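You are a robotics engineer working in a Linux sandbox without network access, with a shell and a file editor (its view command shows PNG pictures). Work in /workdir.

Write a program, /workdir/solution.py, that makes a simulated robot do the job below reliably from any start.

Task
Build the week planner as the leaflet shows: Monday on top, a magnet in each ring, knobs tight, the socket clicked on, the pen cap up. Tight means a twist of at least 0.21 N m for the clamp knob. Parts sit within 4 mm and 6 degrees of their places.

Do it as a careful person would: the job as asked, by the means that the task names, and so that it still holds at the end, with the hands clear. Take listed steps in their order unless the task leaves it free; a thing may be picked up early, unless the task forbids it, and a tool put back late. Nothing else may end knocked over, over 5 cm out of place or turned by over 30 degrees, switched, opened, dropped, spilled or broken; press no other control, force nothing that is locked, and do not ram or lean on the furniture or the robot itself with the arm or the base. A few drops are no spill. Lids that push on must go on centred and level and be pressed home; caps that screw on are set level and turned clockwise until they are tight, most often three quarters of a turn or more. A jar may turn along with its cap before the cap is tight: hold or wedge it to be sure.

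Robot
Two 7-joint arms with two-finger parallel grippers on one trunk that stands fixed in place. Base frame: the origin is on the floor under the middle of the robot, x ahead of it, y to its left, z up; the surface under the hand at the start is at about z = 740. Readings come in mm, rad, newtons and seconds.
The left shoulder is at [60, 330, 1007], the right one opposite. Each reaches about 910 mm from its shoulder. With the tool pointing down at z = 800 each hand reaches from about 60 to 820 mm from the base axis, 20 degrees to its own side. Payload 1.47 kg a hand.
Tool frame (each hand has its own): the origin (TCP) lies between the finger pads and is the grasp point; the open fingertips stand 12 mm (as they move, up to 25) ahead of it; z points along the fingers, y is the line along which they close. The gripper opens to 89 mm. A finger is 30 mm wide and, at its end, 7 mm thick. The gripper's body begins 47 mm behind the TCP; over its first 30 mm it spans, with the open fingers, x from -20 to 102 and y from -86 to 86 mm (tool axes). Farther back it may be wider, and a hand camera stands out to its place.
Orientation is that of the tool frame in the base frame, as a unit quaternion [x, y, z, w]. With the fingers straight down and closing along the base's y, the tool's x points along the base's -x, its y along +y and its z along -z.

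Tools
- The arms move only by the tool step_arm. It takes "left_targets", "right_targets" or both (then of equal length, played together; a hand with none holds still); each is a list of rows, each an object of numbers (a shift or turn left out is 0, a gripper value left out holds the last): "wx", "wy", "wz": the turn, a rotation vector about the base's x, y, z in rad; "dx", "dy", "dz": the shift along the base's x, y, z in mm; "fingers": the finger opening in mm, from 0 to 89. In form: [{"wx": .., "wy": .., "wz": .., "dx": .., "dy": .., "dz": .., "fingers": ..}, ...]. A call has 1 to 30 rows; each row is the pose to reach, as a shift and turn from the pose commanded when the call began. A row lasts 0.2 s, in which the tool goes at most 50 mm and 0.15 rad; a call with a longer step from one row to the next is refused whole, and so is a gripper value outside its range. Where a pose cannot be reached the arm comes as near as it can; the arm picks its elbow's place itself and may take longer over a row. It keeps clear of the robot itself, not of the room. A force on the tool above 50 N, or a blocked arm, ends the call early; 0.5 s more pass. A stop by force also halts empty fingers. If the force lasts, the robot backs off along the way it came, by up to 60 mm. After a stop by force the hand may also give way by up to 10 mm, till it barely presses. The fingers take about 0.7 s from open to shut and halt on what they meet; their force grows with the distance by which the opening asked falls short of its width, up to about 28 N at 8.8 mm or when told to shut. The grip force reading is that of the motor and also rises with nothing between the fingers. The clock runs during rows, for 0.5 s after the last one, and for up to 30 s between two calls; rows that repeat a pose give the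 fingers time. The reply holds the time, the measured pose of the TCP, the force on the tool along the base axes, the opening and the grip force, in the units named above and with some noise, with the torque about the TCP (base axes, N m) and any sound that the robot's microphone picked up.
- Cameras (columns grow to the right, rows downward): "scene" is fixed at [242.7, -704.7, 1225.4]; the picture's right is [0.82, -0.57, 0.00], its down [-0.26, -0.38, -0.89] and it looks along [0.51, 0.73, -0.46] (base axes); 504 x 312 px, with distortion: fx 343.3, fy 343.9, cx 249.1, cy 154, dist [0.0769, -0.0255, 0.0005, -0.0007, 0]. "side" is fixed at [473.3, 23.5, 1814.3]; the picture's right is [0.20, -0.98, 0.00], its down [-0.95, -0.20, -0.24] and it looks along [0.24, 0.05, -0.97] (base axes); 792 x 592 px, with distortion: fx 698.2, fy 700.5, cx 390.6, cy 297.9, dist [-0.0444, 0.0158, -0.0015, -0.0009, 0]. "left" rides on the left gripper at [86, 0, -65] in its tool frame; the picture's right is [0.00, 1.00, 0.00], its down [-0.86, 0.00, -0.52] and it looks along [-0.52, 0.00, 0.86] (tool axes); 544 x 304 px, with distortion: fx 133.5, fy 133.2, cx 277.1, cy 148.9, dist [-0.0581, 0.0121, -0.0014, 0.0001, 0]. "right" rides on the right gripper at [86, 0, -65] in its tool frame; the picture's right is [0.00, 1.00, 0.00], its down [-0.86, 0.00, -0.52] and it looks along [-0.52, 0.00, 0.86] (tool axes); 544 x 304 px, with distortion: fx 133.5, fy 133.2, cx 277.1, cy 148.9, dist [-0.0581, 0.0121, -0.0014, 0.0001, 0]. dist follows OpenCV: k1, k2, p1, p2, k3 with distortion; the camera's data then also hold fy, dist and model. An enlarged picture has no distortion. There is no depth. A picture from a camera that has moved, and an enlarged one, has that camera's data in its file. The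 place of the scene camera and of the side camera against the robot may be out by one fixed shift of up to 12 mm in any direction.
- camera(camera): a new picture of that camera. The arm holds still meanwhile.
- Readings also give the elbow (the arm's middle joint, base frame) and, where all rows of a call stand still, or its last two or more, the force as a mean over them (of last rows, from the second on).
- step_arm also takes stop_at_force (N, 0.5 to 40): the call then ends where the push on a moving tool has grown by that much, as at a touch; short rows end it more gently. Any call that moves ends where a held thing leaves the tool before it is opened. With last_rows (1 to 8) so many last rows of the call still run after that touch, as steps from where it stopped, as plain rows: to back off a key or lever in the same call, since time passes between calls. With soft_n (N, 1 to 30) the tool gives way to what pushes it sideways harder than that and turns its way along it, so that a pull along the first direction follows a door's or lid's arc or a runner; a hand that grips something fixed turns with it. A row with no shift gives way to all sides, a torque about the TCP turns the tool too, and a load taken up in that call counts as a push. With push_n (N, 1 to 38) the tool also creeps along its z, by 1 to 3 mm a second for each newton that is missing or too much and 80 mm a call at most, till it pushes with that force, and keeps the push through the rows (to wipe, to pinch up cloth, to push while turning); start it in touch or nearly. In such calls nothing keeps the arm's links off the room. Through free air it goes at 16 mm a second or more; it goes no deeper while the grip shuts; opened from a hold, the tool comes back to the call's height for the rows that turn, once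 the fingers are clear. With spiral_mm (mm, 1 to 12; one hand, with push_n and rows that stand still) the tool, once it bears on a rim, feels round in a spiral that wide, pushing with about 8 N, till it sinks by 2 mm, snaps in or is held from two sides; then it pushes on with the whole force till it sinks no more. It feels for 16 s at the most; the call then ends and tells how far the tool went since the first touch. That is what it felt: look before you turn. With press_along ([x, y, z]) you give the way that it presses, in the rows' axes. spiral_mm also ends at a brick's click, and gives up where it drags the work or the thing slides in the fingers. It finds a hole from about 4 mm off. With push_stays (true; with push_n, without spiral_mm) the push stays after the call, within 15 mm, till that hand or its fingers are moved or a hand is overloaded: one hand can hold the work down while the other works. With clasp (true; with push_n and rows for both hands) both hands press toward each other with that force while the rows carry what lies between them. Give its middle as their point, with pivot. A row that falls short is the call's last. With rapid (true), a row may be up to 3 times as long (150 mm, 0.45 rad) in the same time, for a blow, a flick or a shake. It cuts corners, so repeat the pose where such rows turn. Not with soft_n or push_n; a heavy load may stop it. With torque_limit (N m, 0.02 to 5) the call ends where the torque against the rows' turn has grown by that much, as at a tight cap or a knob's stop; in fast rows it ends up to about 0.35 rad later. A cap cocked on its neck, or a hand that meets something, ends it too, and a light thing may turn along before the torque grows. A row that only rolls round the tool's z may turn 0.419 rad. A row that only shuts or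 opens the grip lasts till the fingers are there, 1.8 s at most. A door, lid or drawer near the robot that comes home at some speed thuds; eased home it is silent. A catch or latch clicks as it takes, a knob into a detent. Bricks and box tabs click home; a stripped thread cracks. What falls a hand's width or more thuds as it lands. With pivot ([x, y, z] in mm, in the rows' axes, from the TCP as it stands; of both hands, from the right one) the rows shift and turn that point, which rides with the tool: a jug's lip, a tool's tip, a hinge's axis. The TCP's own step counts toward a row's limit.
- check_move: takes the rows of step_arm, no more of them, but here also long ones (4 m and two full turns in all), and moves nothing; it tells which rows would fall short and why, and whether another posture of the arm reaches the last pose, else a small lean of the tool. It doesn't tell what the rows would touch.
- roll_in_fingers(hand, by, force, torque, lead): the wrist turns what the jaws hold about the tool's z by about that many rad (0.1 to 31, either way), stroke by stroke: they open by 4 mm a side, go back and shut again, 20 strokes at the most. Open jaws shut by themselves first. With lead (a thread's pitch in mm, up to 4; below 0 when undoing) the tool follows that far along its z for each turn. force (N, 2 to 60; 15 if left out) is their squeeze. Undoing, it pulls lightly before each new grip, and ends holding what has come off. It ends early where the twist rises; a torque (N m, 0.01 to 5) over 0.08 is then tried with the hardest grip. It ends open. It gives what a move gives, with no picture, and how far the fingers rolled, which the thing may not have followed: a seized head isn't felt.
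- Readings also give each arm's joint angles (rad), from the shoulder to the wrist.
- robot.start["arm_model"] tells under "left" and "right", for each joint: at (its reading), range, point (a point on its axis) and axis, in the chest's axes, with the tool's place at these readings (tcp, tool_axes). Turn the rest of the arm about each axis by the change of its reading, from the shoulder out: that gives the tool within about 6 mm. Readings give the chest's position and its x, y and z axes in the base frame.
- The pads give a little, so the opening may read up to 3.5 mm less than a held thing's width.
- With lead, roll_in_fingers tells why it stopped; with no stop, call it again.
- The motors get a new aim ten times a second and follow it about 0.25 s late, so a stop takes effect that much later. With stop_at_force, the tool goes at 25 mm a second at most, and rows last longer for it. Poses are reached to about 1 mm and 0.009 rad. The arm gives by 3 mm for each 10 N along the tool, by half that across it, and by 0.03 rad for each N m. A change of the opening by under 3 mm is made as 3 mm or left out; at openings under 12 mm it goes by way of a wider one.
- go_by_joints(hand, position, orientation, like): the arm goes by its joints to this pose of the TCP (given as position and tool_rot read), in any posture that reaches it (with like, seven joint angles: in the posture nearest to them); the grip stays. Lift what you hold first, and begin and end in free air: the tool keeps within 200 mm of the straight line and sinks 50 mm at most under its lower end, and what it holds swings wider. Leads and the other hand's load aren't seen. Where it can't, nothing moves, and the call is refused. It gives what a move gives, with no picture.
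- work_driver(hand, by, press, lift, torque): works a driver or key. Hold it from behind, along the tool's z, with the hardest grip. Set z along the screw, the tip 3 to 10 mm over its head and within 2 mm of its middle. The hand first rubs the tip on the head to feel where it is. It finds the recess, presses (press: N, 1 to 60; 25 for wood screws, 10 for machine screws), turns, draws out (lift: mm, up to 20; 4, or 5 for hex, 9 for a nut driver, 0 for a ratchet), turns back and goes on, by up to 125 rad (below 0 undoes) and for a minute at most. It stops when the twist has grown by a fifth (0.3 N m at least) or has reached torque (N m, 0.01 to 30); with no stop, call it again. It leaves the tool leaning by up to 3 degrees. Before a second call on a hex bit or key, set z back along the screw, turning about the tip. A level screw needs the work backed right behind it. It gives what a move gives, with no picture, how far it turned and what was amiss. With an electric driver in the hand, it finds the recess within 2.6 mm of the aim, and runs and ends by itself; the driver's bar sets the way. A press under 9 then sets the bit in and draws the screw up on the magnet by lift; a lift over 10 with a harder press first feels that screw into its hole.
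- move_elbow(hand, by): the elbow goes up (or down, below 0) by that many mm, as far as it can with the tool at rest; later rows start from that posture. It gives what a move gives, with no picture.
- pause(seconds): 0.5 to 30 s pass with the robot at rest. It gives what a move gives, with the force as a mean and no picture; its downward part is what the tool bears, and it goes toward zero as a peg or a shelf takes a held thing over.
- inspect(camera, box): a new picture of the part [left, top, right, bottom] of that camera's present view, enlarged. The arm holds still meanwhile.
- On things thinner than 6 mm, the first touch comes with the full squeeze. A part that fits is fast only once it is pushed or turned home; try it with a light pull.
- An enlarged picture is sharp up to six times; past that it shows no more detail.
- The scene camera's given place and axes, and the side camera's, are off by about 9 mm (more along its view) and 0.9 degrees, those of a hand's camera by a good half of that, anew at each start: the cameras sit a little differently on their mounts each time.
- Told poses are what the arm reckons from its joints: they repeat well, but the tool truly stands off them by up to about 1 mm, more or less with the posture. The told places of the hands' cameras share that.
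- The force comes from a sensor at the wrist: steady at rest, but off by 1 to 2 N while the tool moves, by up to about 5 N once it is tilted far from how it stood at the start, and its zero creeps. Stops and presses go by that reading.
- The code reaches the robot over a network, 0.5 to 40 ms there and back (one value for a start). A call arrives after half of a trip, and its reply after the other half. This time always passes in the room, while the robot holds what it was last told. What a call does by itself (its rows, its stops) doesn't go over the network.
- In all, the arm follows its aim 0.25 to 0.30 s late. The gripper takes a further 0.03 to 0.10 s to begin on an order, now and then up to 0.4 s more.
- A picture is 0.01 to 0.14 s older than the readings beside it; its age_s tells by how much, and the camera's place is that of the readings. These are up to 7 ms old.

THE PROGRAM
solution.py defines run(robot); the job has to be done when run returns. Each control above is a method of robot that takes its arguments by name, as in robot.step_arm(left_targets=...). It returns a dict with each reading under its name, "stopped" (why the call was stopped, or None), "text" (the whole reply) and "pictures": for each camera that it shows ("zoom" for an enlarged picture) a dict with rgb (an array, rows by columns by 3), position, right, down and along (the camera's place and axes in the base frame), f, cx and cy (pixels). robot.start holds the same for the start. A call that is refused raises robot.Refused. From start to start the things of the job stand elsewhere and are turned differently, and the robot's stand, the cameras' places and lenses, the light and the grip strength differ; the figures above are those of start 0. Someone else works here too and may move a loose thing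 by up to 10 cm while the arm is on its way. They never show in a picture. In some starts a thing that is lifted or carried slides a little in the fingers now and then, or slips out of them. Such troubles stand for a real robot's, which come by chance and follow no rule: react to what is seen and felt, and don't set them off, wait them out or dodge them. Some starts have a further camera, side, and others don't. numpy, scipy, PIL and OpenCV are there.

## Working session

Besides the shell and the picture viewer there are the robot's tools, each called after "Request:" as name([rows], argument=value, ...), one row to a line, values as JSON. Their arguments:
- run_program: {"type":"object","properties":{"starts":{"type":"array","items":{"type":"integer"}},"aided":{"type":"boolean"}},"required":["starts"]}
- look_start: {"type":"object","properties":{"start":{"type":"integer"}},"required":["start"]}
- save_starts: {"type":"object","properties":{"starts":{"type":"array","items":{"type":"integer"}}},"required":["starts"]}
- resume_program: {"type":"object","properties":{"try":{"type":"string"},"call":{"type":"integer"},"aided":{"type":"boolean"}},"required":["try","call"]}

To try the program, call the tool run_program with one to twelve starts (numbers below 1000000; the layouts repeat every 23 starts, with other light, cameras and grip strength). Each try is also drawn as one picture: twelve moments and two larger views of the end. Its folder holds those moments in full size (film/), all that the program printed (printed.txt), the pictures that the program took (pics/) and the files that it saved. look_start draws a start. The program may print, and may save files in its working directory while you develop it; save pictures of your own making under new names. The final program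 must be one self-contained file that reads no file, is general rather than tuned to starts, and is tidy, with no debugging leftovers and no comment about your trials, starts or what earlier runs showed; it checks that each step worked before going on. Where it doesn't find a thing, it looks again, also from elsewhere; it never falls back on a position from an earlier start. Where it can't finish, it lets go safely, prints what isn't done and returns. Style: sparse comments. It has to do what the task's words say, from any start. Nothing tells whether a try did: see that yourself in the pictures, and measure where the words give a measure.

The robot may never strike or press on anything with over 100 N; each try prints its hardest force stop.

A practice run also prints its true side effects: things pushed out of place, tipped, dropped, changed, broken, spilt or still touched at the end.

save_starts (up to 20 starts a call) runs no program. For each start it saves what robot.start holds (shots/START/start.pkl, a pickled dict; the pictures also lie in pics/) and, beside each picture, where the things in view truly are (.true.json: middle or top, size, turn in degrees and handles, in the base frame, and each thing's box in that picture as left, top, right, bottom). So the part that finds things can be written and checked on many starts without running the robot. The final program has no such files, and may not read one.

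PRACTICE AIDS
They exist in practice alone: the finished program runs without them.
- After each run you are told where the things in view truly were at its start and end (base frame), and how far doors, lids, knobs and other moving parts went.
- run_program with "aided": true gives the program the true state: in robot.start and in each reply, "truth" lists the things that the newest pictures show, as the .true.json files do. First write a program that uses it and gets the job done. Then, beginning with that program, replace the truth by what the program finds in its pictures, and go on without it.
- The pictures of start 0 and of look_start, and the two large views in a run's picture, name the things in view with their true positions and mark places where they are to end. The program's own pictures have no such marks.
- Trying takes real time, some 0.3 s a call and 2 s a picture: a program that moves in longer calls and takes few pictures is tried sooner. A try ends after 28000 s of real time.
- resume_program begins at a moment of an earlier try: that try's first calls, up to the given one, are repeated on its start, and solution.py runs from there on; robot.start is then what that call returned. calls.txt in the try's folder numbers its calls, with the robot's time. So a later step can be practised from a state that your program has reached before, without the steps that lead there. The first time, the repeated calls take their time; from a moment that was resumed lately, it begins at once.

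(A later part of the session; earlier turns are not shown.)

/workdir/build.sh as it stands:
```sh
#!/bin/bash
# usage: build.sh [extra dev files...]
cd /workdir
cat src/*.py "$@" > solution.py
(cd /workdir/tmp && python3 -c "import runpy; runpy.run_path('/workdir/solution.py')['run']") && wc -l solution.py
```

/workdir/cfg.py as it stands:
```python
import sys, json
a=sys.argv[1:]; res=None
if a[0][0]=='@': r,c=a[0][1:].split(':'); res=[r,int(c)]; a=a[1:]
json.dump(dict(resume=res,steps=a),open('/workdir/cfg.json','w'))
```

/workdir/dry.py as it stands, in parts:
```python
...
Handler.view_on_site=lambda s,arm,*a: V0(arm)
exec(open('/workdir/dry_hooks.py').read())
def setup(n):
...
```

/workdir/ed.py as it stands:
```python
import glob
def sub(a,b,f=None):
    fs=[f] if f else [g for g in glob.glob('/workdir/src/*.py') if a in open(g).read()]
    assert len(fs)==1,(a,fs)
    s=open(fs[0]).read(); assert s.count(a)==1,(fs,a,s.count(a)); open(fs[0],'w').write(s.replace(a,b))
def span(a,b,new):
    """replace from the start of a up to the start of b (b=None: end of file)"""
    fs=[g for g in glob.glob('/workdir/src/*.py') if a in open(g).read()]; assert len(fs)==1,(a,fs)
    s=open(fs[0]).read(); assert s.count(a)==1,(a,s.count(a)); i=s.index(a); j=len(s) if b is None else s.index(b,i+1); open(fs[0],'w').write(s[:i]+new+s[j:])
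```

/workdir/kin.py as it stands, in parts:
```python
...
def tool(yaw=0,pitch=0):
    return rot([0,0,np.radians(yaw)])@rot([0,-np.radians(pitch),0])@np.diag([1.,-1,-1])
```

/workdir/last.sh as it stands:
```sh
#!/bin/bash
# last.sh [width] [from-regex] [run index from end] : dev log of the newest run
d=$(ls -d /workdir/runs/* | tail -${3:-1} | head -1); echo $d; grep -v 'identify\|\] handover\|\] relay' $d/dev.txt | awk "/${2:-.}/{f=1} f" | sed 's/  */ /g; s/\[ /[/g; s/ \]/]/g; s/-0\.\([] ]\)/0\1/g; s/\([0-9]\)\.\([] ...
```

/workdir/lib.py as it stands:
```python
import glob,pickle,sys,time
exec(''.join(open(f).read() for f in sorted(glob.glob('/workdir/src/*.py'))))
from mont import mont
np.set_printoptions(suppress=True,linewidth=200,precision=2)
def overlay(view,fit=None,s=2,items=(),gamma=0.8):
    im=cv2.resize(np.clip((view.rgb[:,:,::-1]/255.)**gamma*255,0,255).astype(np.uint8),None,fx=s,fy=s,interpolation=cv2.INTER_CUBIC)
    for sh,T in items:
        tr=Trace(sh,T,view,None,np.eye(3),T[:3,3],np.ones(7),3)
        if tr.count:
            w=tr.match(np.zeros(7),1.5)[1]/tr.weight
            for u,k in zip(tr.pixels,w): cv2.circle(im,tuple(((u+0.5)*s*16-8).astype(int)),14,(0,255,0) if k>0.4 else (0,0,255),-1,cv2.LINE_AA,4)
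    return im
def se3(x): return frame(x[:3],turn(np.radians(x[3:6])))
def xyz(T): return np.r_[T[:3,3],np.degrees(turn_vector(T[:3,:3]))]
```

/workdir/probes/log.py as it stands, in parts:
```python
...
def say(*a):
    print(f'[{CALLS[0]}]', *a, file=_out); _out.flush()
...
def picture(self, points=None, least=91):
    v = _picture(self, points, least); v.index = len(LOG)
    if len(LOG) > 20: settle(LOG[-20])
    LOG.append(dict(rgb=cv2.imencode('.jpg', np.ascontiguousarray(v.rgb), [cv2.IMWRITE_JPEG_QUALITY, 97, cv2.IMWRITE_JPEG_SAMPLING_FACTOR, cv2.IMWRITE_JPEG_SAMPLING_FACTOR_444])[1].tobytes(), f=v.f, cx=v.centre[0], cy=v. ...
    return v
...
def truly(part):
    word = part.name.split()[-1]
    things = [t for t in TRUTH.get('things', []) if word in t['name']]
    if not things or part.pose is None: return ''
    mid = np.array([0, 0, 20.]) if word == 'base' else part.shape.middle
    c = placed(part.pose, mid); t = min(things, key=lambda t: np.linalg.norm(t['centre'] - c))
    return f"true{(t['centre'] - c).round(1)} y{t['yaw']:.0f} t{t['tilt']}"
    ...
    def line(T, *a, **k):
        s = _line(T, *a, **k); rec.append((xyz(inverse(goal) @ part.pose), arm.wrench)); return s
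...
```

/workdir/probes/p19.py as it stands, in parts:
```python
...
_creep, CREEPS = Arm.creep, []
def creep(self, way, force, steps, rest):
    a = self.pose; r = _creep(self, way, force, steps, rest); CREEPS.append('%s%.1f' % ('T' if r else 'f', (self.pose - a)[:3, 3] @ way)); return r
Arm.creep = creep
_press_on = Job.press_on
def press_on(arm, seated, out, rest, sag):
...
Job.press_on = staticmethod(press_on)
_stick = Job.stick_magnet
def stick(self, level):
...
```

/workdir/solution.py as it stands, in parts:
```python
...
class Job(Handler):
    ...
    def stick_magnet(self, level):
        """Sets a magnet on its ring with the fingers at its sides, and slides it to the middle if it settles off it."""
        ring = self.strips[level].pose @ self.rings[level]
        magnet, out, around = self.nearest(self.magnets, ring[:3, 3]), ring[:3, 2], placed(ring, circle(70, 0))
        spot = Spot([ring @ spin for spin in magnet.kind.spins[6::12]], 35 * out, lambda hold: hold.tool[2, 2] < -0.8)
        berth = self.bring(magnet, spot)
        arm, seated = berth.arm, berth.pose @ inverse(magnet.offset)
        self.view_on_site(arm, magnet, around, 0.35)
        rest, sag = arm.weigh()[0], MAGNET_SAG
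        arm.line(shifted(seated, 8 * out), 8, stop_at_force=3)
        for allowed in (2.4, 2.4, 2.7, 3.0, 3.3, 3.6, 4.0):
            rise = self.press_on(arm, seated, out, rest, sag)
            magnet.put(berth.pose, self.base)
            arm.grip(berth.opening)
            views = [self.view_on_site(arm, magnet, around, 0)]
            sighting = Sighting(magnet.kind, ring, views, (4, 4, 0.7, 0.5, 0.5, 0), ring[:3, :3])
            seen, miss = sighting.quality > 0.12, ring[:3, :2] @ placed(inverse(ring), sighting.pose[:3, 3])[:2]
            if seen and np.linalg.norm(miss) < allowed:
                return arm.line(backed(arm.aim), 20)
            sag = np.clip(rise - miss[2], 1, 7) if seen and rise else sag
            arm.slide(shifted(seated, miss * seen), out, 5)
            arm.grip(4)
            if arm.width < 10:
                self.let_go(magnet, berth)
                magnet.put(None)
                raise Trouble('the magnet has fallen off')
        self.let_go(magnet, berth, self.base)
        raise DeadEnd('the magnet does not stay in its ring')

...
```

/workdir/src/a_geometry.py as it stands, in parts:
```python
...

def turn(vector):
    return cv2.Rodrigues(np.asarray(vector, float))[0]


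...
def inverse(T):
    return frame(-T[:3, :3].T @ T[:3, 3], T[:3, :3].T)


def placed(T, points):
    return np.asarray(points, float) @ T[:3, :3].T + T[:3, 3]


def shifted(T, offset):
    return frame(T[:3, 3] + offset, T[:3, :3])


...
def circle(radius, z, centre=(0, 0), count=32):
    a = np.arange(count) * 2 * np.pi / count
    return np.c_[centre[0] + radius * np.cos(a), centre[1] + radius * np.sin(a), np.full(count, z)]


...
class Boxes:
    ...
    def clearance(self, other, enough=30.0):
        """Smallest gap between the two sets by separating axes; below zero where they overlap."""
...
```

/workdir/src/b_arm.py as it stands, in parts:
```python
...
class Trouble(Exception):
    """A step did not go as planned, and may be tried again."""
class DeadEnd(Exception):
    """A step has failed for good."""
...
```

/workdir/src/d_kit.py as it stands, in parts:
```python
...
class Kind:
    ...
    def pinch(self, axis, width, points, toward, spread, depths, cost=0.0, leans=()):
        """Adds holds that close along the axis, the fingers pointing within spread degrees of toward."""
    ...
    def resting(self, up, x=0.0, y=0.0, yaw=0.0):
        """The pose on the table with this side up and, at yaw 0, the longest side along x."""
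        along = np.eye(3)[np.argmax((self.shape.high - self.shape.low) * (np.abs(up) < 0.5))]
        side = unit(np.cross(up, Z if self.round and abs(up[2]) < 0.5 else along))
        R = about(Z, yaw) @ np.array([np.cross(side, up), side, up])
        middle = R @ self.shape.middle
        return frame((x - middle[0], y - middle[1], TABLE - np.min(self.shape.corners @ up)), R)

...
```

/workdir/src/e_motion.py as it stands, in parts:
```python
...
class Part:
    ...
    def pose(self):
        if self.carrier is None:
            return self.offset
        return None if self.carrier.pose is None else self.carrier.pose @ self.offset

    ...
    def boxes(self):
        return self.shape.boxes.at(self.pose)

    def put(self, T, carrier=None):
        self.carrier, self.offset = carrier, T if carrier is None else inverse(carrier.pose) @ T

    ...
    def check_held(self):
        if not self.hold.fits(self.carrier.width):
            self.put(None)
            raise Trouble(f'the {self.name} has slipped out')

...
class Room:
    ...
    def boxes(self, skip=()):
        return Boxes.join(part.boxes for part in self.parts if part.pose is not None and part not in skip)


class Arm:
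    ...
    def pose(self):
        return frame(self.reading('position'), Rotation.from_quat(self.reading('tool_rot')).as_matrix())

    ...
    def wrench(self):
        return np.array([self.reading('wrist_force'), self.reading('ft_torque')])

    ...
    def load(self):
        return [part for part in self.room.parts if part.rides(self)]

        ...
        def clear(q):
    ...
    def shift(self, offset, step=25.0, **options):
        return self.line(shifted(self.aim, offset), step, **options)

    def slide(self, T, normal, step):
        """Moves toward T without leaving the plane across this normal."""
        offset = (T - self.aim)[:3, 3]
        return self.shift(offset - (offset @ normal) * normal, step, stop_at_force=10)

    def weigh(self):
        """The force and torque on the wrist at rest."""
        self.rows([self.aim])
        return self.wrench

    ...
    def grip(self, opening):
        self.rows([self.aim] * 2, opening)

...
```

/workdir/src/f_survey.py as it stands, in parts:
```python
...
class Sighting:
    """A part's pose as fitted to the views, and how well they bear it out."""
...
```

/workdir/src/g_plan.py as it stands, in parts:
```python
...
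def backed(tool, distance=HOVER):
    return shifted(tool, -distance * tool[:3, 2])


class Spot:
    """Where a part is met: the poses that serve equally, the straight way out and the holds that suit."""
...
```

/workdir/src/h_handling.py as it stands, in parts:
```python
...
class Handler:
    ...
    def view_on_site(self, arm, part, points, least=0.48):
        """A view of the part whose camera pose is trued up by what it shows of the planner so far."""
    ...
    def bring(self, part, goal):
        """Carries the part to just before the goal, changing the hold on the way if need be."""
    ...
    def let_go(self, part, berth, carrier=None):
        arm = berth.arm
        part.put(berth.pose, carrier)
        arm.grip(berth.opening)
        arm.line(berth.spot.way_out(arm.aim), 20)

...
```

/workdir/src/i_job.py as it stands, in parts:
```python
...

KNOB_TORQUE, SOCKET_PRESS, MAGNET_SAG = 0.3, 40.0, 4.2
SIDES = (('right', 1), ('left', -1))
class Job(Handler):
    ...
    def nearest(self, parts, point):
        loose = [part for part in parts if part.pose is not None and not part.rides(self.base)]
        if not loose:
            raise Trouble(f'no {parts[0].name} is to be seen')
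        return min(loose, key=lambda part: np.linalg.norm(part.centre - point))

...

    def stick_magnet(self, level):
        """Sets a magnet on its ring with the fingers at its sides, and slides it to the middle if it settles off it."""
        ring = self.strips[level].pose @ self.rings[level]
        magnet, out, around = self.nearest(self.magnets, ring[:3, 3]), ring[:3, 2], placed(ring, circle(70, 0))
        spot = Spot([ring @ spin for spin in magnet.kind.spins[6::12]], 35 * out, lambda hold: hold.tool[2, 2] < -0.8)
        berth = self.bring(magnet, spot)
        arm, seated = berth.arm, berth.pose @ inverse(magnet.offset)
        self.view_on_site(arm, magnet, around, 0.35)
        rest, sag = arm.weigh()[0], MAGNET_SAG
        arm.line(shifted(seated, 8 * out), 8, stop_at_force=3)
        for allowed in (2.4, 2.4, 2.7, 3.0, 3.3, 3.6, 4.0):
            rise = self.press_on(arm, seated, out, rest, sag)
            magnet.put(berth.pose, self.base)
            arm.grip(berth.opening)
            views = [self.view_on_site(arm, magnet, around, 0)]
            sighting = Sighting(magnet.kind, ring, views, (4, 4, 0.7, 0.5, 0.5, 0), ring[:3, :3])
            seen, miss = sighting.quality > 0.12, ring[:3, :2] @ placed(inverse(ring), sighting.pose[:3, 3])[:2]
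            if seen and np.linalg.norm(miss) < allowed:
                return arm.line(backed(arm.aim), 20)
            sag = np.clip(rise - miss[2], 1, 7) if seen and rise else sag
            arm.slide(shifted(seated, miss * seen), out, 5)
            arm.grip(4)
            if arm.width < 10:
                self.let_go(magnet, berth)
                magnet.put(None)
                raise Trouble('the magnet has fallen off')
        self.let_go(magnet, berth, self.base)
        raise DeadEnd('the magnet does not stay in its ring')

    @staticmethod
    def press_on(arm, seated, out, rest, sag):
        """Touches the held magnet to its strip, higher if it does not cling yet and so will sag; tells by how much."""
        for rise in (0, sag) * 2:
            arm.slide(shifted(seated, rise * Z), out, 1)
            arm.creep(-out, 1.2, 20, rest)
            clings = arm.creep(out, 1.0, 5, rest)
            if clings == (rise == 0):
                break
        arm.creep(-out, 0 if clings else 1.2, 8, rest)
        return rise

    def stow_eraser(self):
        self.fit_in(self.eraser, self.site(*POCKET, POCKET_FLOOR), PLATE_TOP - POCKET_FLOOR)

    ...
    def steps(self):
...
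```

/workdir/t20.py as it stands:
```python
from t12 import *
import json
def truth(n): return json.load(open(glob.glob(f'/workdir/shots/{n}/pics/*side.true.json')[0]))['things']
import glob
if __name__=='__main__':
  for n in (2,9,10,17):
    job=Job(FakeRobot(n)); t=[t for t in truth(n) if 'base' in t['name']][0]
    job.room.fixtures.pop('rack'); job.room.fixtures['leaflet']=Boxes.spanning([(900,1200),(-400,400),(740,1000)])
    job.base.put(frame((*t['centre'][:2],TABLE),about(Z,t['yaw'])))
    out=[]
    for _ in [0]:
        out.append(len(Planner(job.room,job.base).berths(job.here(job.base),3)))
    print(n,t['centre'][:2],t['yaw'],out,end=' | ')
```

```bash
cd /workdir && ls probes runs/035_start12 | tr '\n' ' '; for r in 035 036 037 038; do echo; echo == $r; grep -v '  see \|  site\|  held\|TAKE' runs/${r}_start12/dev.txt | cut -c1-260 | ./sq | head -24; done
```

```text
probes: drop.py log.py p10.py p11.py p12.py p13.py p14.py p15.py p16.py p17.py p18.py p19.py  runs/035_start12: calls.txt ck_809.pkl ck_854.pkl ck_894.pkl ck_933.pkl ck_982.pkl dev.txt film.png printed.txt solution.py 
== 035
[761] STEP 12 finding the rings t 1208 real 1372
[764] TROUBLE the ring on the Monday strip is not to be seen
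[780] found 1 6 0.4 
[787] TROUBLE the ring on the Monday strip is not to be seen
[802] found 8 13 0.4 
[809] STEP 13 the Monday magnet t 1266 real 1414
[839] lower end [-0.3 0.1 -0.8 -0.1 -0.1 0] F [-2.3 0.1 0.8 0 0 -0.1] steps 9 maxlat 2.3 maxT 0.08 Fz 2:-2 2:-1 -0:1 -1:2
[852] MAGNET true[-1.2 0.8 1.6] y-88 t91
[854] STEP 14 the Tuesday magnet t 1318 real 1475
[884] lower end [0.1 0.3 -0.1 0 0.1 0.1] F [-1.9 1.2 0.8 0 0 0] steps 8 maxlat 1.9 maxT 0.04 Fz 2:-2 -0:2
[892] MAGNET true[-1.1 -0.1 -0.3] y90 t90
[894] STEP 15 the Wednesday magnet t 1364 real 1527
[923] lower end [-0.3 -0.1 0 0 0.3 0.2] F [-1.7 0.7 0.2 0 0 0] steps 8 maxlat 1.7 maxT 0.03 Fz 0:1 0:2
[931] MAGNET true[-0.5 -0.5 -0.5] y90 t90
[933] STEP 16 the Thursday magnet t 1406 real 1579
[959] lower end [0.1 0 1.8 -0.2 -0.1 -0.2] F [-1.9 -0.2 1.1 0 -0.1 0] steps 7 maxlat 1.9 maxT 0.17 Fz 2:-1 2:-1 2:2
[980] MAGNET true[-1 0 -2.2] y90 t90
[982] STEP 17 the Friday magnet t 1462 real 1682
[1003] lower end [0.2 0.4 1.8 0 -0.3 -0.2] F [0.8 0 -2.6 0.1 0 -0.1] steps 4 maxlat 0.8 maxT 0.11 Fz 
[1013] TROUBLE the magnet has fallen off
[1013] MAGNET 
[1033] found 53 58 1.1 magn MISSING
[1053] found 53 66 1.9 magn MISSING
[1053] TROUBLE no magnet is to be seen

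== 036
[761] STEP 12 finding the rings t 1208 real 953
[764] ring 34.5 0.393 -0.014
[764] ring -36.5 0.426 -0.001
[764] ring 71.0 0.515 -0.001
[764] ring -0.5 0.756 0.003
[764] ring 36.0 0.706 -0.012
[826] PROFILE 4 |p1.2 3.8:0.5 3.9:0.5 2.2:-0.9 2.1:0.1 1.0:0.5 0.3:1.1 0.0:2.1 |t [-1 3 12 90 91] |o36 [-1 3 13 90 90] |o4 [-1 3 12 90 91] |z-3 -0.8:1.0(1,4) |t [-1 3 12 91 92] |o36 [-1 3 13 90 91] |o4 [-2 2 13 92 94] |x3 -0.4:-0.0(-1,3) |t [-1 2 13 92 
[890] PROFILE 3 |p1.2 4.3:0.1 2.7:-0.7 3.1:-0.1 2.0:0.2 1.6:0.6 0.5:1.5 |t [0 4 11 90 90] |o36 [1 -1 12 90 91] |o4 [0 -1 12 90 91] |z-3 0.1:0.6(-0,3) |t [0 -1 11 90 90] |o36 [1 -2 12 90 90] |o4 [1 -2 12 90 90] |x3 -0.0:0.3(-3,0) |t [1 -2 12 90 90] |o19
[961] PROFILE 2 |p1.2 4.2:-0.4 3.2:-0.3 1.5:-0.7 1.6:-1.1(-0,1) 1.0:0.6(0,1) 0.5:1.3 |u1.2 0.5:0.2 1.5:-0.2 1.8:-1.6(-1,-1) |t [2 4 14 90 90] |o19 [2 4 13 91 89] |o36 [2 4 13 91 89] |o4 [2 4 13 91 89] |z-3 1.7:1.3(1,4) |t [2 3 13 91 89] |o36 [1 3 1
[1036] PROFILE 1 |p1.2 4.2:-0.1 3.3:-0.1 2.3:-5.9(-1,-2) 1.5:-0.3 1.7:0.1 0.8:0.6 0.1:1.0 -0.1:2.0 |u1.2 -0.1:1.9 -0.1:0.6 0.6:0.0 1.7:0.0 2.9:-0.1 |t [0 5 15 90 90] |o19 [40 57 12 90 90] |o36 [40 57 12 90 90] |o4 [40 57 12 90 90] |z-3 3.1:-0.0 |t [40 57 12 
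[1097] PROFILE 0 |p1.2 3.7:0.4 3.9:0.4 3.0:0.0 1.6:0.5 1.5:2.0 |u1.2 1.5:0.7 2.5:0.3 3.6:0.6 4.6:0.4 4.4:0.3 |p0.5 4.5:0.3 3.3:0.0 2.3:0.0 2.3:0.4 1.3:0.2 1.3:2.1 |t [0 3 13 91 90] |o19 [0 -3 13 89 91] |o29 [0 -3 13 89 91] |o4 [0 -3 13 89 91] |x2 0.0:-0.3
[1099] STEP 18 the eraser t 1504 real 1265
[1099] relay eraser right c5.2 h[4 0 29] o53 [814 -368 769] z[0.23 -0.11 -0.97] x[0.9 -0.4 0.3] -> [536 -160 769] z[0.26 0 -0.97] x[1 0 0.3] + right c3.9 h[0 4 31] o89 [540 -156 771] z[0 -0.26 -0.97] x[0 1 -0.3] -> [590
[1143] lined True true[-1.8 0 0] y90 t0 base true[-1.6 -0.3 0.7] y-90 t0
[1147] lower end [0.3 -0.3 22.9 -0.1 -0.4 0.1] F [-0.3 0.2 -0.4 0 0 0] steps 4 maxlat 0.3 maxT 0.04 Fz 
[1149] lined True true[-1.7 0 -0.2] y90 t2 base true[-1.6 -0.3 0.7] y-90 t0
[1153] lower end [0.6 -0.5 23.4 0.1 0.3 -0.1] F [-0.1 0.2 0.2 -0.1 0 0] steps 4 maxlat 0.2 maxT 0.06 Fz 
[1155] lined True true[-2 0 0] y90 t2 base true[-1.6 -0.3 0.7] y-90 t0
[1159] lower end [0.9 0.7 23.3 -0.4 -0.4 0.1] F [0.2 0 -0.2 0 0 0] steps 4 maxlat 0.2 maxT 0.02 Fz 
[1161] lined True true[-2.8 0.6 0.7] y90 t2 base true[-1.6 -0.3 0.7] y-90 t0
[1165] lower end [-0.1 0 22.9 0.2 0 -0.1] F [0 -0.3 0.2 0 0 0] steps 4 maxlat 0.3 maxT 0.02 Fz 
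[1167] lined True true[-2 -0.3 0.7] y90 t2 base true[-1.6 -0.3 0.7] y-90 t0
[1171] lower end [-0.4 -0.7 23.6 -0.3 -0.1 0] F [0 0.2 0.4 0 0 0] steps 4 maxlat 0.2 maxT 0.03 Fz 
[1173] lined True true[-3 -1 1.7] y90 t2 base true[-1.6 -0.3 0.7] y-90 t0

== 037

== 038
[761] STEP 12 finding the rings t 1208 real 1
[764] ring 35.0 0.389 -0.013
[764] ring -36.5 0.456 -0.005
[764] ring 71.0 0.549 -0.004
[764] ring -0.5 0.769 -0.000
[764] ring 36.0 0.825 -0.012
[764] STEP 13 the Monday magnet t 1213 real 5
[802] cling 0 True -0.8 False 3.6 [-0.1 0.1 -0.1]
[816] cling 1 True -0.6 True 1.4 [1 1.1 -0.6]
[820] MAGNET [0 1.37 -1.07] true[-1.2 1.3 -0.4] y-89 t90
[821] STEP 14 the Tuesday magnet t 1273 real 62
[857] cling 0 True 0.4 True 2.0 [1.2 0.4 -0.2]
[863] MAGNET [0 0.71 0.09] true[-1.1 -0.1 0.7] y90 t90
[864] STEP 15 the Wednesday magnet t 1318 real 107
[901] cling 0 True -0.2 False 3.9 [0.1 0.1 0.1]
[918] cling 1 True -0.3 False 3.9 [0.1 -0.1 -0.5]
[935] cling 2 True -0.2 False 3.2 [0 -0.4 -0.2]
[951] cling 3 True 0.1 False 4.3 [-0.1 -0.1 -0.2]
[967] cling 4 True -0.1 False 4.3 [-0.2 -0.1 -0.1]
[972] MAGNET [0.02 0.46 -11.27] true[-2.5 -0.5 -10.5] y91 t90
[984] cling 0 True -1.4 False 2.8 [0 -0.5 0.1]
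[998] cling 1 True -0.9 True 0.3 [1.7 0.6 -0.2]
[1003] MAGNET [0 0.23 -1.11] true[-1.5 -0.5 -0.5] y90 t90
[1004] STEP 16 the Thursday magnet t 1443 real 249
```

```bash
cd /workdir && grep -n -B12 -A16 "'cling'" runs/038_start12/solution.py | cut -c1-170 | head -60; grep 'cling\|MAGNET' runs/038_start12/dev.txt runs/039_start12/dev.txt | tail -n +14 | cut -d: -f2- | ./sq | head -30; grep -h 'press_on\|MAGNET\|fallen off' runs/04[1-3]*/dev.txt | cut -d']' -f2- | cut -d'[' -f1,2 | ./sq | sed 's/press_on//' | tr '\n' ';' | cut -c1-3500
```

```text
1890-
1891-    @staticmethod
1892-    def make_cling(arm, seated, out):
1893-        """Touches the held magnet to its strip, afresh if need be, till a light pull shows that it clings."""
1894-        arm.shift(0 * out)
1895-        rest = arm.wrench[0]
1896-        for k in range(5):
1897-            arm.line(shifted(seated, 6 * out), 8, stop_at_force=3) if (arm.aim - seated)[:3, 3] @ out > 8 else 0
1898-            if FAST[0]:
1899-                arm.line(shifted(seated, out))
1900-            a = arm.creep(-out, 1.2, 12, rest); d = (arm.pose - seated)[:3, 3] @ out
1901-            clings = arm.creep(out, 1.0, 6, rest)
1902:            say('cling', k, a, '%.1f' % d, clings, '%.1f' % ((arm.pose - seated)[:3, 3] @ out), arm.wrench[0] - rest)
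1903-            if clings:
1904-                break
1905-            arm.shift(15 * out)
1906-        arm.creep(-out, 0, 4, rest) if clings else arm.line(seated, 3)
1907-
1908-    def stow_eraser(self):
1909-        self.fit_in(self.eraser, self.site(*POCKET, POCKET_FLOOR), PLATE_TOP - POCKET_FLOOR)
1910-
1911-    def fit_socket(self):
1912-        if not self.socket.rides(self.base):
1913-            berth = self.insert(self.socket, self.site(*SOCKET_STUD, PLATE_TOP), 8, slack=8)
1914-            self.let_go(self.socket, berth, self.base)
1915-        self.click_socket()
1916-
1917-    def click_socket(self):
1918-        """Presses the socket home with a fingertip on either side of its rim."""
[1003] MAGNET [0 0.23 -1.11] true[-1.5 -0.5 -0.5] y90 t90
[1035] cling 0 True 0.8 True 2.1 [1.8 0.5 -1.5]
[1040] MAGNET [0.01 -1.22 -2.33] true[-1 -1 -1.2] y90 t90
[1048] cling 0 True -0.3 True 0.6 [1.4 0.4 -0.5]
[1054] MAGNET [0.01 -0.56 -1.55] true[-1 0 -0.2] y90 t90
[1089] cling 0 True 1.7 False 5.8 [0.3 0.1 -0.1]
[1103] cling 1 True 2.4 False 6.3 [-0.2 -0.2 0.2]
[1117] cling 2 True 1.8 False 6.1 [0.2 -0.2 0.5]
[1130] cling 3 True 2.6 False 6.8 [0.3 0 0]
[1143] cling 4 True 2.5 False 6.8 [0.3 0 0.1]
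[1148] MAGNET [0.03 -3.14 -7.86] true[-18.4 0.6 -27.4] y-58 t180
  T9.0 f2.8 T3.0 f2.4 T2.2 [1.2 -0.5 5.6] ;  T0.7 f1.9 T2.7 T2.6 T2.3 f2.2 T3.0 f2.1 T2.0 [3.5 -0.2 5.1] ; MAGNET [-11.9 -1 3] tilt 90 yaw 90;  T10.1 f2.9 T2.6 f3.5 T3.8 [1.7 -0.5 5.1] ; MAGNET [-11 -0.5 -0.1] tilt 90 yaw 90;  T10.3 f2.5 T3.3 f2.3 T2.3 [2.7 0.1 5.1] ; MAGNET [-10.7 -1 2] tilt 90 yaw 90;  T9.3 T1.3 T0.7 [0.4 0.2 -0.6] ; MAGNET [-12.1 -1.5 -0.1] tilt 90 yaw 90;  T11.4 f3.2 T2.9 f2.9 T2.9 [2.9 -0.1 3.6] ; MAGNET [-12 -1 -1] tilt 90 yaw 90;
```

```bash
cd /workdir
cat > probes/p20.py <<'E'
def trials(job, level, plan):
    ring = job.strips[level].pose @ job.rings[level]
    magnet, out = job.nearest(job.magnets, ring[:3, 3]), ring[:3, 2]
    spot = Spot([ring @ spin for spin in magnet.kind.spins[6::12]], 35 * out, lambda hold: hold.tool[2, 2] < -0.8)
    berth = job.bring(magnet, spot)
    arm, seated = berth.arm, berth.pose @ inverse(magnet.offset)
    rest = arm.weigh()[0]
    def st(): return '%.1f:%.1f' % ((arm.pose - seated)[:3, 3] @ out, (arm.wrench[0] - rest) @ out)
    def pull():
        rec = []
        for _ in range(7):
            arm.shift(0.8 * out); rec.append(st())
            if (arm.wrench[0] - rest) @ out < -1: return 'CLING', rec[-1]
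        return 'no', rec[-1]
    arm.line(shifted(seated, 8 * out), 8, stop_at_force=3)
    arm.creep(-out, 1.2, 20, rest); touch = arm.aim
    say('TRIAL first', st(), *pull())
    for back, mode in plan:
        arm.line(shifted(touch, back * out), 3)
        if mode == 'fast': arm.line(touch, 30)
        if mode == 'over': arm.line(shifted(touch, -0.8 * out), 30)
        if mode == 'short': arm.line(shifted(touch, 1.2 * out), 30)
        if mode == 'mid': arm.line(touch, 3)
        if mode == 'guard': arm.line(shifted(touch, -3 * out), 5, stop_at_force=2.5)
        if mode == 'slow': arm.line(shifted(touch, 6 * out)); arm.creep(-out, 1.2, 20, rest)
        say('TRIAL', back, mode, st(), *pull())
    arm.picture(); say('TRIAL base', truly(job.base), truly(magnet))
E
./build.sh probes/log.py probes/drop.py probes/p19.py probes/p20.py; python3 cfg.py @044_start7:798 "trials(job,1,[(25,m) for m in ('fast','guard','slow','mid','short','over')]*4+[(b,'fast') for b in (7,10,14,18)]*2)"
```

```text
2448 solution.py
```

Request:
resume_program(try="044_start7", call=798, aided=true)

```text
start 7: the program ran to its end; ended at 1598 s after 305 calls; force stops 0; side effects: planner magnet is still touched; picture: runs/045_start7/film.png
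truly, at the start (base frame, mm): planner base middle [699.0, 53.0, 760.0], turned -115.0 degrees; grooved post middle [714.0, -154.0, 751.0], turned -82.0 degrees; grooved post middle [696.0, -228.0, 751.0], turned -89.0 degrees; head rail middle [666.0, -284.0, 750.0], turned 4.0 degrees; day strip middle [729.0, 360.0, 759.0], turned -90.0 degrees; pin magnet middle [559.0, 146.0, 751.0], turned -70.0 degrees; day strip middle [553.0, 373.0, 755.0], turned -90.0 degrees; pin magnet middle [531.0, 94.0, 751.0], turned -107.0 degrees; day strip middle [787.0, 340.0, 743.0], turned -91.0 degrees; pin magnet middle [531.0, 46.0, 751.0], turned -88.0 degrees; day strip middle [573.0, 353.0, 743.0], turned -90.0 degrees; pin magnet middle [555.0, -9.0, 751.0], turned -87.0 degrees; day strip middle [671.0, 333.0, 759.0], turned -105.0 degrees; pin magnet middle [535.0, -97.0, 751.0], turned -76.0 degrees; planner pen middle [825.0, 320.0, 751.0], turned -180.0 degrees; mini eraser middle [879.0, -278.0, 753.0], turned -8.0 degrees
truly, at the end (base frame, mm): planner base middle [621.0, 23.0, 760.0], turned -89.0 degrees; grooved post middle [640.0, 138.0, 857.0], turned -89.0 degrees; grooved post middle [643.0, -92.0, 857.0], turned 91.0 degrees; head rail middle [641.0, 23.0, 944.0], turned 91.0 degrees; day strip middle [641.0, 22.0, 795.0], turned -89.0 degrees; pin magnet middle [521.0, 220.0, 752.0], turned -85.0 degrees; day strip middle [641.0, 24.0, 825.0], turned -89.0 degrees; pin magnet middle [531.0, 94.0, 751.0], turned -107.0 degrees; day strip middle [642.0, 24.0, 855.0], turned -89.0 degrees; pin magnet middle [622.0, 56.0, 830.0], turned -92.0 degrees; day strip middle [642.0, 24.0, 885.0], turned -89.0 degrees; pin magnet middle [561.0, -179.0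, 752.0], turned -72.0 degrees; day strip middle [642.0, 22.0, 915.0], turned -89.0 degrees; pin magnet middle [535.0, -97.0, 751.0], turned -76.0 degrees; planner pen middle [825.0, 320.0, 751.0], turned -180.0 degrees; mini eraser middle [879.0, -278.0, 753.0], turned -8.0 degrees
```

```bash
cd /workdir; ./last.sh 200 'TRIAL|CRASH|TROUBLE|TAKE|~' | cut -d']' -f2- | sed 's/TRIAL//' | ./sq | head -60
```

```text
/workdir/runs/045_start7
 TAKE magnet left c5.0 h[0 0 33] o24 [530 46 773] z[0 0 -1] x[0.3 1 0] -> [607 57 825] z[1 0 0] x[0 0 1]
 see magnet [0] q 0.58 s 0.58 n 158 mm 0.30 d [0.92 -1.51 -0.04] [-0.1 0.04 -0.08]
 see magnet [1] q 0.31 s 0.31 n 102 mm 0.30 d [-0.06 -0.15 0.04] [-0.1 0.03 0]
 see magnet [2] q 0.28 s 0.28 n 102 mm 0.30 d [0 -0.03 0.05] [-0.06 0.02 0]
 see magnet [2] q 0.28 s 0.28 n 102 mm 0.30 d [0.06 0.18 0.32] [-0.33 0.09 0]
 held 15.3 true[-0.2 0.4 0.4] y-88 t0
 see magnet [3] q 0.41 s 0.41 n 102 mm 0.30 d [-0.13 -0.01 0.04] [0 0.03 0.02]
 see magnet [3] q 0.41 s 0.41 n 102 mm 0.30 d [-0.42 -0.03 0.3] [0 0.23 0.01]
 first -0.7:1.3 CLING 0.6:-1.9
 25 fast -0.6:0.8 CLING -0.1:-1.7
 25 guard -0.3:0.2 CLING 0.5:-1.2
 25 slow 0.3:2.0 no 4.6:-0.4
 25 mid 0.5:2.3 no 5.0:-0.3
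 25 short 0.3:1.1 CLING 1.1:-1.5
 25 over -0.7:1.5 no 3.8:-0.1
 25 fast -0.3:0.6 CLING 0.7:-2.3
 25 guard -0.1:0.1 no 5.7:0.1
 25 slow 0.2:1.7 CLING 1.2:-2.8
 25 mid 1.4:3.6 no 5.2:0.2
 25 short 1.3:2.3 CLING 2.8:-1.9
 25 over 0.5:3.5 CLING 2.0:-2.4
 25 fast 0.3:1.8 no 5.1:0.2
 25 guard 0.8:0.8 no 6.8:-0.0
 25 slow 1.6:1.3 no 7.1:0.2
 25 mid 1.0:4.2 no 4.6:0.1
 25 short 1.1:1.4 CLING 2.0:-1.6
 25 over 0.2:4.4 CLING 1.7:-1.7
 25 fast 0.4:1.9 no 4.9:-0.1
 25 guard 0.6:0.2 CLING 1.3:-1.3
 25 slow 1.2:1.3 no 5.5:-0.2
 25 mid 1.1:2.6 no 5.4:-0.2
 25 short 1.1:1.0 no 6.2:-0.3
 25 over 0.5:2.5 CLING 1.3:-1.6
 7 fast 0.9:1.9 no 5.3:0.0
 10 fast 0.7:2.3 no 5.1:-0.3
 14 fast 0.5:1.0 no 5.2:-0.2
 18 fast 1.1:1.3 no 5.0:-0.1
 7 fast 0.5:0.4 no 5.1:-0.0
 10 fast 0.3:0.8 no 4.6:-0.1
 14 fast 0.3:0.4 no 4.6:-0.2
 18 fast 0.1:0.4 no 4.7:-0.1
 base true[-2 3 0] y-89 t0 true[-2 -0.4 5] y-92 t89
```

```bash
cd /workdir
python3 - <<'E'
from ed import sub,span
span("    def stick_magnet(","    def stow_eraser(",'''    def stick_magnet(self, level):
        """Sets a magnet on its ring with the fingers at its sides, and slides it to the middle if it settles off it."""
        ring = self.strips[level].pose @ self.rings[level]
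        magnet, out, around = self.nearest(self.magnets, ring[:3, 3]), ring[:3, 2], placed(ring, circle(70, 0))
        spot = Spot([ring @ spin for spin in magnet.kind.spins[6::12]], 35 * out, lambda hold: hold.tool[2, 2] < -0.8)
        berth = self.bring(magnet, spot)
        arm, seated = berth.arm, berth.pose @ inverse(magnet.offset)
        self.view_on_site(arm, magnet, around, 0.35)
        rest = arm.weigh()[0]
        arm.line(shifted(seated, 8 * out), 8, stop_at_force=3)
        for allowed in (2.2, 2.2, 2.5, 2.8, 3.1, 3.5, 4.0):
            self.make_cling(magnet, out, rest)
            magnet.put(berth.pose, self.base)
            arm.grip(berth.opening)
            views = [self.view_on_site(arm, magnet, around, 0)]
            sighting = Sighting(magnet.kind, ring, views, (4, 4, 0.7, 0.5, 0.5, 0), ring[:3, :3])
            seen, miss = sighting.quality > 0.12, ring[:3, :2] @ placed(inverse(ring), sighting.pose[:3, 3])[:2]
            if seen and np.linalg.norm(miss) < allowed:
                return arm.line(backed(arm.aim), 20)
            arm.shift(across(miss * seen + (seated - arm.aim)[:3, 3], out), 5, stop_at_force=5)
            arm.grip(4)
            if arm.width < 10:
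                self.let_go(magnet, berth)
                magnet.put(None)
                raise Trouble('the magnet has fallen off')
            arm.slide(seated, out)
            magnet.put(berth.pose, arm)
        self.let_go(magnet, berth, self.base)
        raise DeadEnd('the magnet does not stay in its ring')

    @staticmethod
    def make_cling(magnet, out, rest):
        """Touches the held magnet to its strip, afresh if need be, till a light pull shows that it clings."""
        arm = magnet.carrier
        for _ in range(15):
            arm.creep(-out, 1.2, 20, rest)
            touching = arm.aim
            if arm.creep(out, 1.2, 6, rest):
                return arm.creep(-out, 0, 8, rest)
            arm.line(shifted(touching, 28 * out), 8)
            magnet.check_held()
            rest[:] = arm.weigh()[0]
            arm.line(shifted(touching, 1.2 * out), 30)
        arm.shift(35 * out, 8)
        raise Trouble('the magnet does not cling')

''')
sub("KNOB_TORQUE, SOCKET_PRESS, MAGNET_SAG = 0.3, 40.0, 4.2","KNOB_TORQUE, SOCKET_PRESS = 0.3, 40.0")
span("    def slide(self, T, normal, step):","    def weigh(",'''    def slide(self, T, normal):
        """Draws the tool to T against friction, without leaving the plane across this normal."""
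        for _ in range(4):
            offset = across((T - self.pose)[:3, 3], normal)
            if np.linalg.norm(offset) < 0.7 or self.shift(offset, 1, stop_at_force=10):
                break
        self.shift(across((T - self.aim)[:3, 3], normal))

''')
sub('''def turn(vector):''','''def across(v, normal):
    return v - (v @ normal) * normal


def turn(vector):''')
f='/workdir/probes/p19.py'
s=open(f).read(); i=s.index('_press_on = '); j=s.index('_stick = ')
open(f,'w').write(s[:i]+'''_cling = Job.make_cling
def make_cling(magnet, out, rest):
    arm = magnet.carrier
    try: return _cling(magnet, out, rest)
    finally: say('  cling', *CREEPS, (arm.wrench[0] - rest).round(1)); CREEPS.clear()
Job.make_cling = staticmethod(make_cling)
'''+s[j:])
E
grep -n 'across' src/*.py | cut -c1-150; cat dry_hooks.py
```

```text
src/a_geometry.py:23:def across(v, normal):
src/c_vision.py:88:    """The edges that a view should show of a shape, and the edges that it does show across them."""
src/c_vision.py:108:        across = np.c_[-along[:, 1], along[:, 0]]
src/c_vision.py:110:        across *= np.where(np.sum(outward * across, 1) < 0, -1, 1)[:, None]
src/c_vision.py:113:        rates = [np.sum((view.project(points + 0.01 * m) - pixels) * across, 1) * 100 for m in motions]
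src/c_vision.py:119:        grid = pixels[:, None] + steps[:, None] * across[:, None]
src/c_vision.py:128:            inner, outer = (sample(view.tone(colour), grid + k * across[:, None]) for k in (-2, 2))
src/d_kit.py:33:        across = X if long[2] else Z
src/d_kit.py:34:        self.lookalikes = [turned(np.eye(4), about(across, flip) @ about(long, roll), shape.middle)
src/e_motion.py:197:                end, across = ends[attempt % 2], (ends[1 - attempt % 2] - ends[attempt % 2])[:3, 3]
src/e_motion.py:199:                offset += attempt // 20 * random.uniform(0, 0.6) * across
src/e_motion.py:294:        """Draws the tool to T against friction, without leaving the plane across this normal."""
src/e_motion.py:296:            offset = across((T - self.pose)[:3, 3], normal)
src/e_motion.py:299:        self.shift(across((T - self.aim)[:3, 3], normal))
src/h_handling.py:97:        """Tells whether a part could be at T; once things have fallen, it may lie on others, or across its like."""
src/h_handling.py:101:                across = kind.slender and other.kind.slender and abs(long @ other.pose[:3, :3] @ other.kind.long) < 0.97
src/h_handling.py:102:                if not self.surveys or other.kind.colour == kind.colour and not across:
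src/h_handling.py:173:            across = tool[:3, 0] @ (placed(sighting.pose, part.shape.middle) - part.centre)
src/h_handling.py:174:            part.put(shifted(part.pose, across * tool[:3, 0] * (not kind.slender)), arm)
src/h_handling.py:371:                across, along = offsets.pop(0)
src/h_handling.py:372:                if self.lower(part, shifted(goal, across * aside + along * np.cross(aside, Z)), depth, press) < slack:
src/i_job.py:169:            arm.shift(across(miss * seen + (seated - arm.aim)[:3, 3], out), 5, stop_at_force=5)
def find_rings(self):
    arm, faces = self.room.left, [placed(strip.pose, strip.kind.inner[:20]) for strip in self.strips]
    self.make_way(arm.other, self.base.centre)
    self.watch(arm, np.vstack(faces), self.base.pose[:3, 1], self.strips)
    for l,(s,x) in enumerate(zip(self.strips,(34,-36,70,0,34))): self.rings[l]=frame((x,-3,15),about(X,90))
Job.find_rings=find_rings
class Sighting0:
    def __init__(s, kind, pose, *a, **k): s.pose, s.quality = pose, 1
import lib; lib.Sighting=Sighting0
def live(job, v):
    if isinstance(v, tuple) and len(v) == 2 and isinstance(v[0], str) and v[0][0] == '@':
        return job.room.parts[v[1]] if v[0] == '@part' else getattr(job.room, v[1]) if v[0] == '@arm' else Hold(**v[1]) if v[0] == '@hold' else Boxes(**v[1])
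    if isinstance(v, dict): return {k: live(job, x) for k, x in v.items()}
    if isinstance(v, list): return [live(job, x) for x in v]
    return v
def load(run, call):
    _, st, readings, states = pickle.load(open(glob.glob(f'/workdir/runs/{run}*/ck_{call}.pkl')[0], 'rb'))
    robot = Dry(0); robot.start = st; job = Job(robot); robot.room = job.room; robot.notes = []; robot.takes = 0; robot.step = ''
    job.room.readings.update(readings)
    for o, d in zip([job, job.room, *job.room.arms, *job.room.parts], states): vars(o).update(live(job, d))
    return job
def fixt(job):
    for k in ('rack', 'leaflet'):
        b = job.room.fixtures[k]; print(k, b.centres[0].round(), b.halves[0].round(), round(heading(b.axes[0][:, 0])))

_drag=Handler.drag
def drag(s,part):
    a=part.centre; t=time.time(); r=_drag(s,part); print('  drag',r,a.round(),part.centre.round(),'%.1fs'%(time.time()-t)); return r
Handler.drag=drag

Job.press_on=staticmethod(lambda arm,seated,out,rest,sag: arm.line(shifted(seated,5*Z)))
Handler.view_of=lambda s,arm,*a: V0(arm)

_glide=Arm.glide; GL=[]
def glide(s,path,T):
    c=s.room.robot.calls; at=s.chain.forward(np.vstack([joint_line(a,b) for a,b in zip(path,path[1:])]))[0][:,:3,3]; L=np.r_[0,np.cumsum(np.linalg.norm(np.diff(at,axis=0),axis=1))]
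    hops=[]; h=s.hop
    def hop(q,T): hops.append(round(gap(s.pose,T)[0])); return h(q,T)
    s.hop=hop
    try: r=_glide(s,path,T)
    finally: del s.hop
    say('  glide',s.load[0].name,'RRT' if isinstance(path,list) else '%.1fs'%LT.pop(),'len %.0f/%.0f'%(L[-1],np.linalg.norm(at[0]-at[-1])),'z',np.interp(np.linspace(0,L[-1],6),L,at[:,2]-TABLE).round().astype(int),'minx %.0f'%at[:,0].min(),'calls',s.room.robot.calls-c,'hops',hops); return r
Arm.glide=glide

_low=Arm.low_route; LT=[]
def low(s,g):
    t=time.time(); r=_low(s,g); LT.append(time.time()-t)
    if r is None: say('    no low route'); s.room.robot.notes.append('nolow:'+s.room.robot.step)
    return r
Arm.low_route=low
```

```bash
cd /workdir && python3 - <<'E'
from ed import sub
sub("def across(v, normal):","def flattened(v, normal):")
sub("offset = across((T","offset = flattened((T"); sub("self.shift(across((T","self.shift(flattened((T"); sub("arm.shift(across(miss","arm.shift(flattened(miss")
sub("rest[:] = arm.weigh()[0]","rest = arm.weigh()[0]")
sub("Job.press_on=staticmethod(lambda arm,seated,out,rest,sag: arm.line(shifted(seated,5*Z)))","Job.make_cling=staticmethod(lambda m,out,rest: m.carrier.shift(-8*out))",'/workdir/dry_hooks.py')
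E
for f in runs/0[1-4]*/dev.txt; do n=$(grep -c TAKE $f); [ $n -gt 0 ] && echo "$(echo $f | cut -d/ -f2) takes $n: $(awk '/TAKE/{k++; p=$3; c=substr($1,2)+0; d=0} /DROPPED/{d=1; if(o!="")o=""} /left the tool|slipped out/{if(last!=k && !d){printf "%s#%d(+%d) ",p,k,substr($1,2)-c}; last=k}' $f)"; done | grep -v '^043'; grep -h -A1 'left the tool' runs/043*/dev.txt | cut -c1-60 | head -40 | tr '\n' ' '
```

```text
012_start0 takes 4: 
013_start0 takes 2: 
014_start0 takes 6: 
015_start0 takes 4: 
017_start0 takes 9: 
018_start0 takes 2: post#1(+13) 
019_start1 takes 7: 
020_start1 takes 10: post#4(+13) Friday#9(+10) .slide_strip,#10(+0) 
021_start0 takes 7: 
022_start0 takes 7: 
023_start0 takes 2: 
025_start0 takes 15: base#4(+14) head#15(+12) 
026_start2 takes 11: 
027_start9 takes 19: 
028_start0 takes 32: head#13(+17) 
029_start1 takes 25: Wednesday#5(+14) head#12(+16) 
030_start9 takes 10: 
031_start4 takes 11: 
032_start4 takes 5: 
033_start4 takes 5: 
034_start12 takes 23: 
034_start3 takes 10: 
035_start12 takes 5: 
036_start12 takes 12: 
038_start12 takes 5: 
039_start12 takes 9: 
041_start3 takes 16: 
041_start8 takes 14: Friday#7(+13) 
042_start0 takes 21: magnet#21(+13) 
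042_start7 takes 18: base#3(+9) Tuesday#12(+14) Tuesday#13(+13) Monday#16(+17) 
044_start0 takes 22: 
044_start7 takes 23: 
045_start7 takes 1: 
[224]   ~ go_by_joints stopped (left hand): the held thing l [224] TROUBLE the left arm was stopped on its way 
```

```bash
cd /workdir && cat > t25.py <<'E'
"""t25.py case.. : dry test of fallen parts. case = name:up:x:y:dz:yaw"""
import sys; A=[a for a in sys.argv[1:] if a!='v']; sys.argv=['x']+['v']*('v' in sys.argv)
from dry import *
CK={int(f.split('_')[-1][:-4]) for f in glob.glob('/workdir/runs/044_start7/ck_*.pkl')}; CK=sorted(CK)
for case in A:
    name,up,*v=case.split(':'); x,y,dz,yaw=map(float,v)
    i={'post':3,'strip':6,'rail':9,'knob':11,'magnet':17,'eraser':18,'socket':19,'pen':20}[name]
    job=load('044_start7',CK[min(i-1,len(CK)-1)]); S=list(job.steps()); r=job.room.robot
    p=job.strips[2] if name=='strip' else next(p for p in job.room.parts if name in p.name and p.carrier is None)
    u={'x':X,'y':Y,'z':Z,'s':p.kind.ups[-1]}[up[-1]]*(-1 if up[0]=='-' else 1)
    p.put(shifted(p.kind.resting(u,x,y,yaw),dz*Z)); t0=time.time()
    ok=p.boxes.clearance(job.room.boxes([p]))
    try: S[i][1](*S[i][2:]); res='ok'
    except (Trouble,DeadEnd) as e: res=str(e)
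    print(case,'clr %.0f'%ok,res,r.takes,*set(r.notes),'%.0fs'%(time.time()-t0),flush=True)
E
cat > p2.sh <<'E'
#!/bin/bash
export OMP_NUM_THREADS=1 OPENBLAS_NUM_THREADS=1; cd /workdir
printf '%s\n' "$@" | xargs -P 2 -n 2 python3 t25.py 2>&1 | cut -c1-200 | sort
E
chmod +x p2.sh; ./p2.sh magnet:s:560:-220:0:{0,90,180,225} magnet:-z:560:-220:0:0 magnet:s:540:0:0:{0,90,180} magnet:s:596:-6:16:{0,90,180,200}
```

```text
magnet:-z:560:-220:0:0 clr 30 there is no way to bring the magnet to its place 0 9s
magnet:s:540:0:0:0 clr 11 the magnet is out of reach 0 1s
magnet:s:540:0:0:180 clr 10 there is no way to bring the magnet to its place 0 2s
magnet:s:540:0:0:90 clr 12 the magnet is out of reach 0 2s
magnet:s:560:-220:0:0 clr 30 there is no way to bring the magnet to its place 0 2s
magnet:s:560:-220:0:180 clr 30 there is no way to bring the magnet to its place 0 2s
magnet:s:560:-220:0:225 clr 30 there is no way to bring the magnet to its place 0 2s
magnet:s:560:-220:0:90 clr 30 there is no way to bring the magnet to its place 0 2s
magnet:s:596:-6:16:0 clr -0 the magnet is out of reach 0 1s
magnet:s:596:-6:16:180 clr -0 the magnet is out of reach 0 2s
magnet:s:596:-6:16:200 clr -0 the magnet is out of reach 0 2s
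magnet:s:596:-6:16:90 clr -0 the magnet is out of reach 0 2s
```

```bash
cd /workdir && python3 - <<'E'
from ed import sub,span
sub("""True, 1).pinch(Y, 16, [(0, 0, 20)], -Z, 105, (11, 7, 4))
""","""True, 1).pinch(Y, 16, [(0, 0, 20)], -Z, 45, (11, 7, 4))
    kind.pinch(Y, 16, [(0, 0, 27)], -kind.ups[1], 15, (5, 3), 1.5)
""")
sub("RELAY_POINTS = ((540, 0), (540, -200), (540, 200), (620, -480), (620, 520))","RELAY_POINTS = ((540, 0), (540, -200), (540, 200), (620, -480), (620, 520), (480, -330), (480, 330))")
E
./p2.sh magnet:s:560:-220:0:{0,90,180,225} magnet:-z:560:-220:0:0 magnet:s:540:0:0:{0,90,180} ; python3 t25.py v magnet:s:560:-220:0:0 | ./sq
```

```text
magnet:-z:560:-220:0:0 clr 30 there is no way to bring the magnet to its place 0 11s
magnet:s:540:0:0:0 clr 11 the magnet is out of reach 0 1s
magnet:s:540:0:0:180 clr 10 ok 2 5s
magnet:s:540:0:0:90 clr 12 the magnet is out of reach 0 1s
magnet:s:560:-220:0:0 clr 30 ok 2 4s
magnet:s:560:-220:0:180 clr 30 ok 2 5s
magnet:s:560:-220:0:225 clr 30 ok 2 6s
magnet:s:560:-220:0:90 clr 30 ok 2 6s
 TAKE magnet right c8.0 h[19 0 24] o24 [576 -220 767] z[0 0 -1] x[1 0 0] -> [501 -320 764] z[0.99 0 0.16] x[-0.2 0 1]
 glide magnet 1.7s len 291/125 z [72 122 160 138 115 69] minx 501 calls 4 hops [0, 0]
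 TAKE magnet right c6.1 h[-9 0 35] o36 [520 -311 775] z[0 -0.5 -0.87] x[0 0.9 -0.5] -> [605 -14 804] z[0.87 0 -0.5] x[0.5 0 0.9]
 glide magnet 0.2s len 305/301 z [80 84 87 84 74 64] minx 520 calls 6 hops [0, 0, 0]
magnet:s:560:-220:0:0 clr 30 ok 2 4s
```

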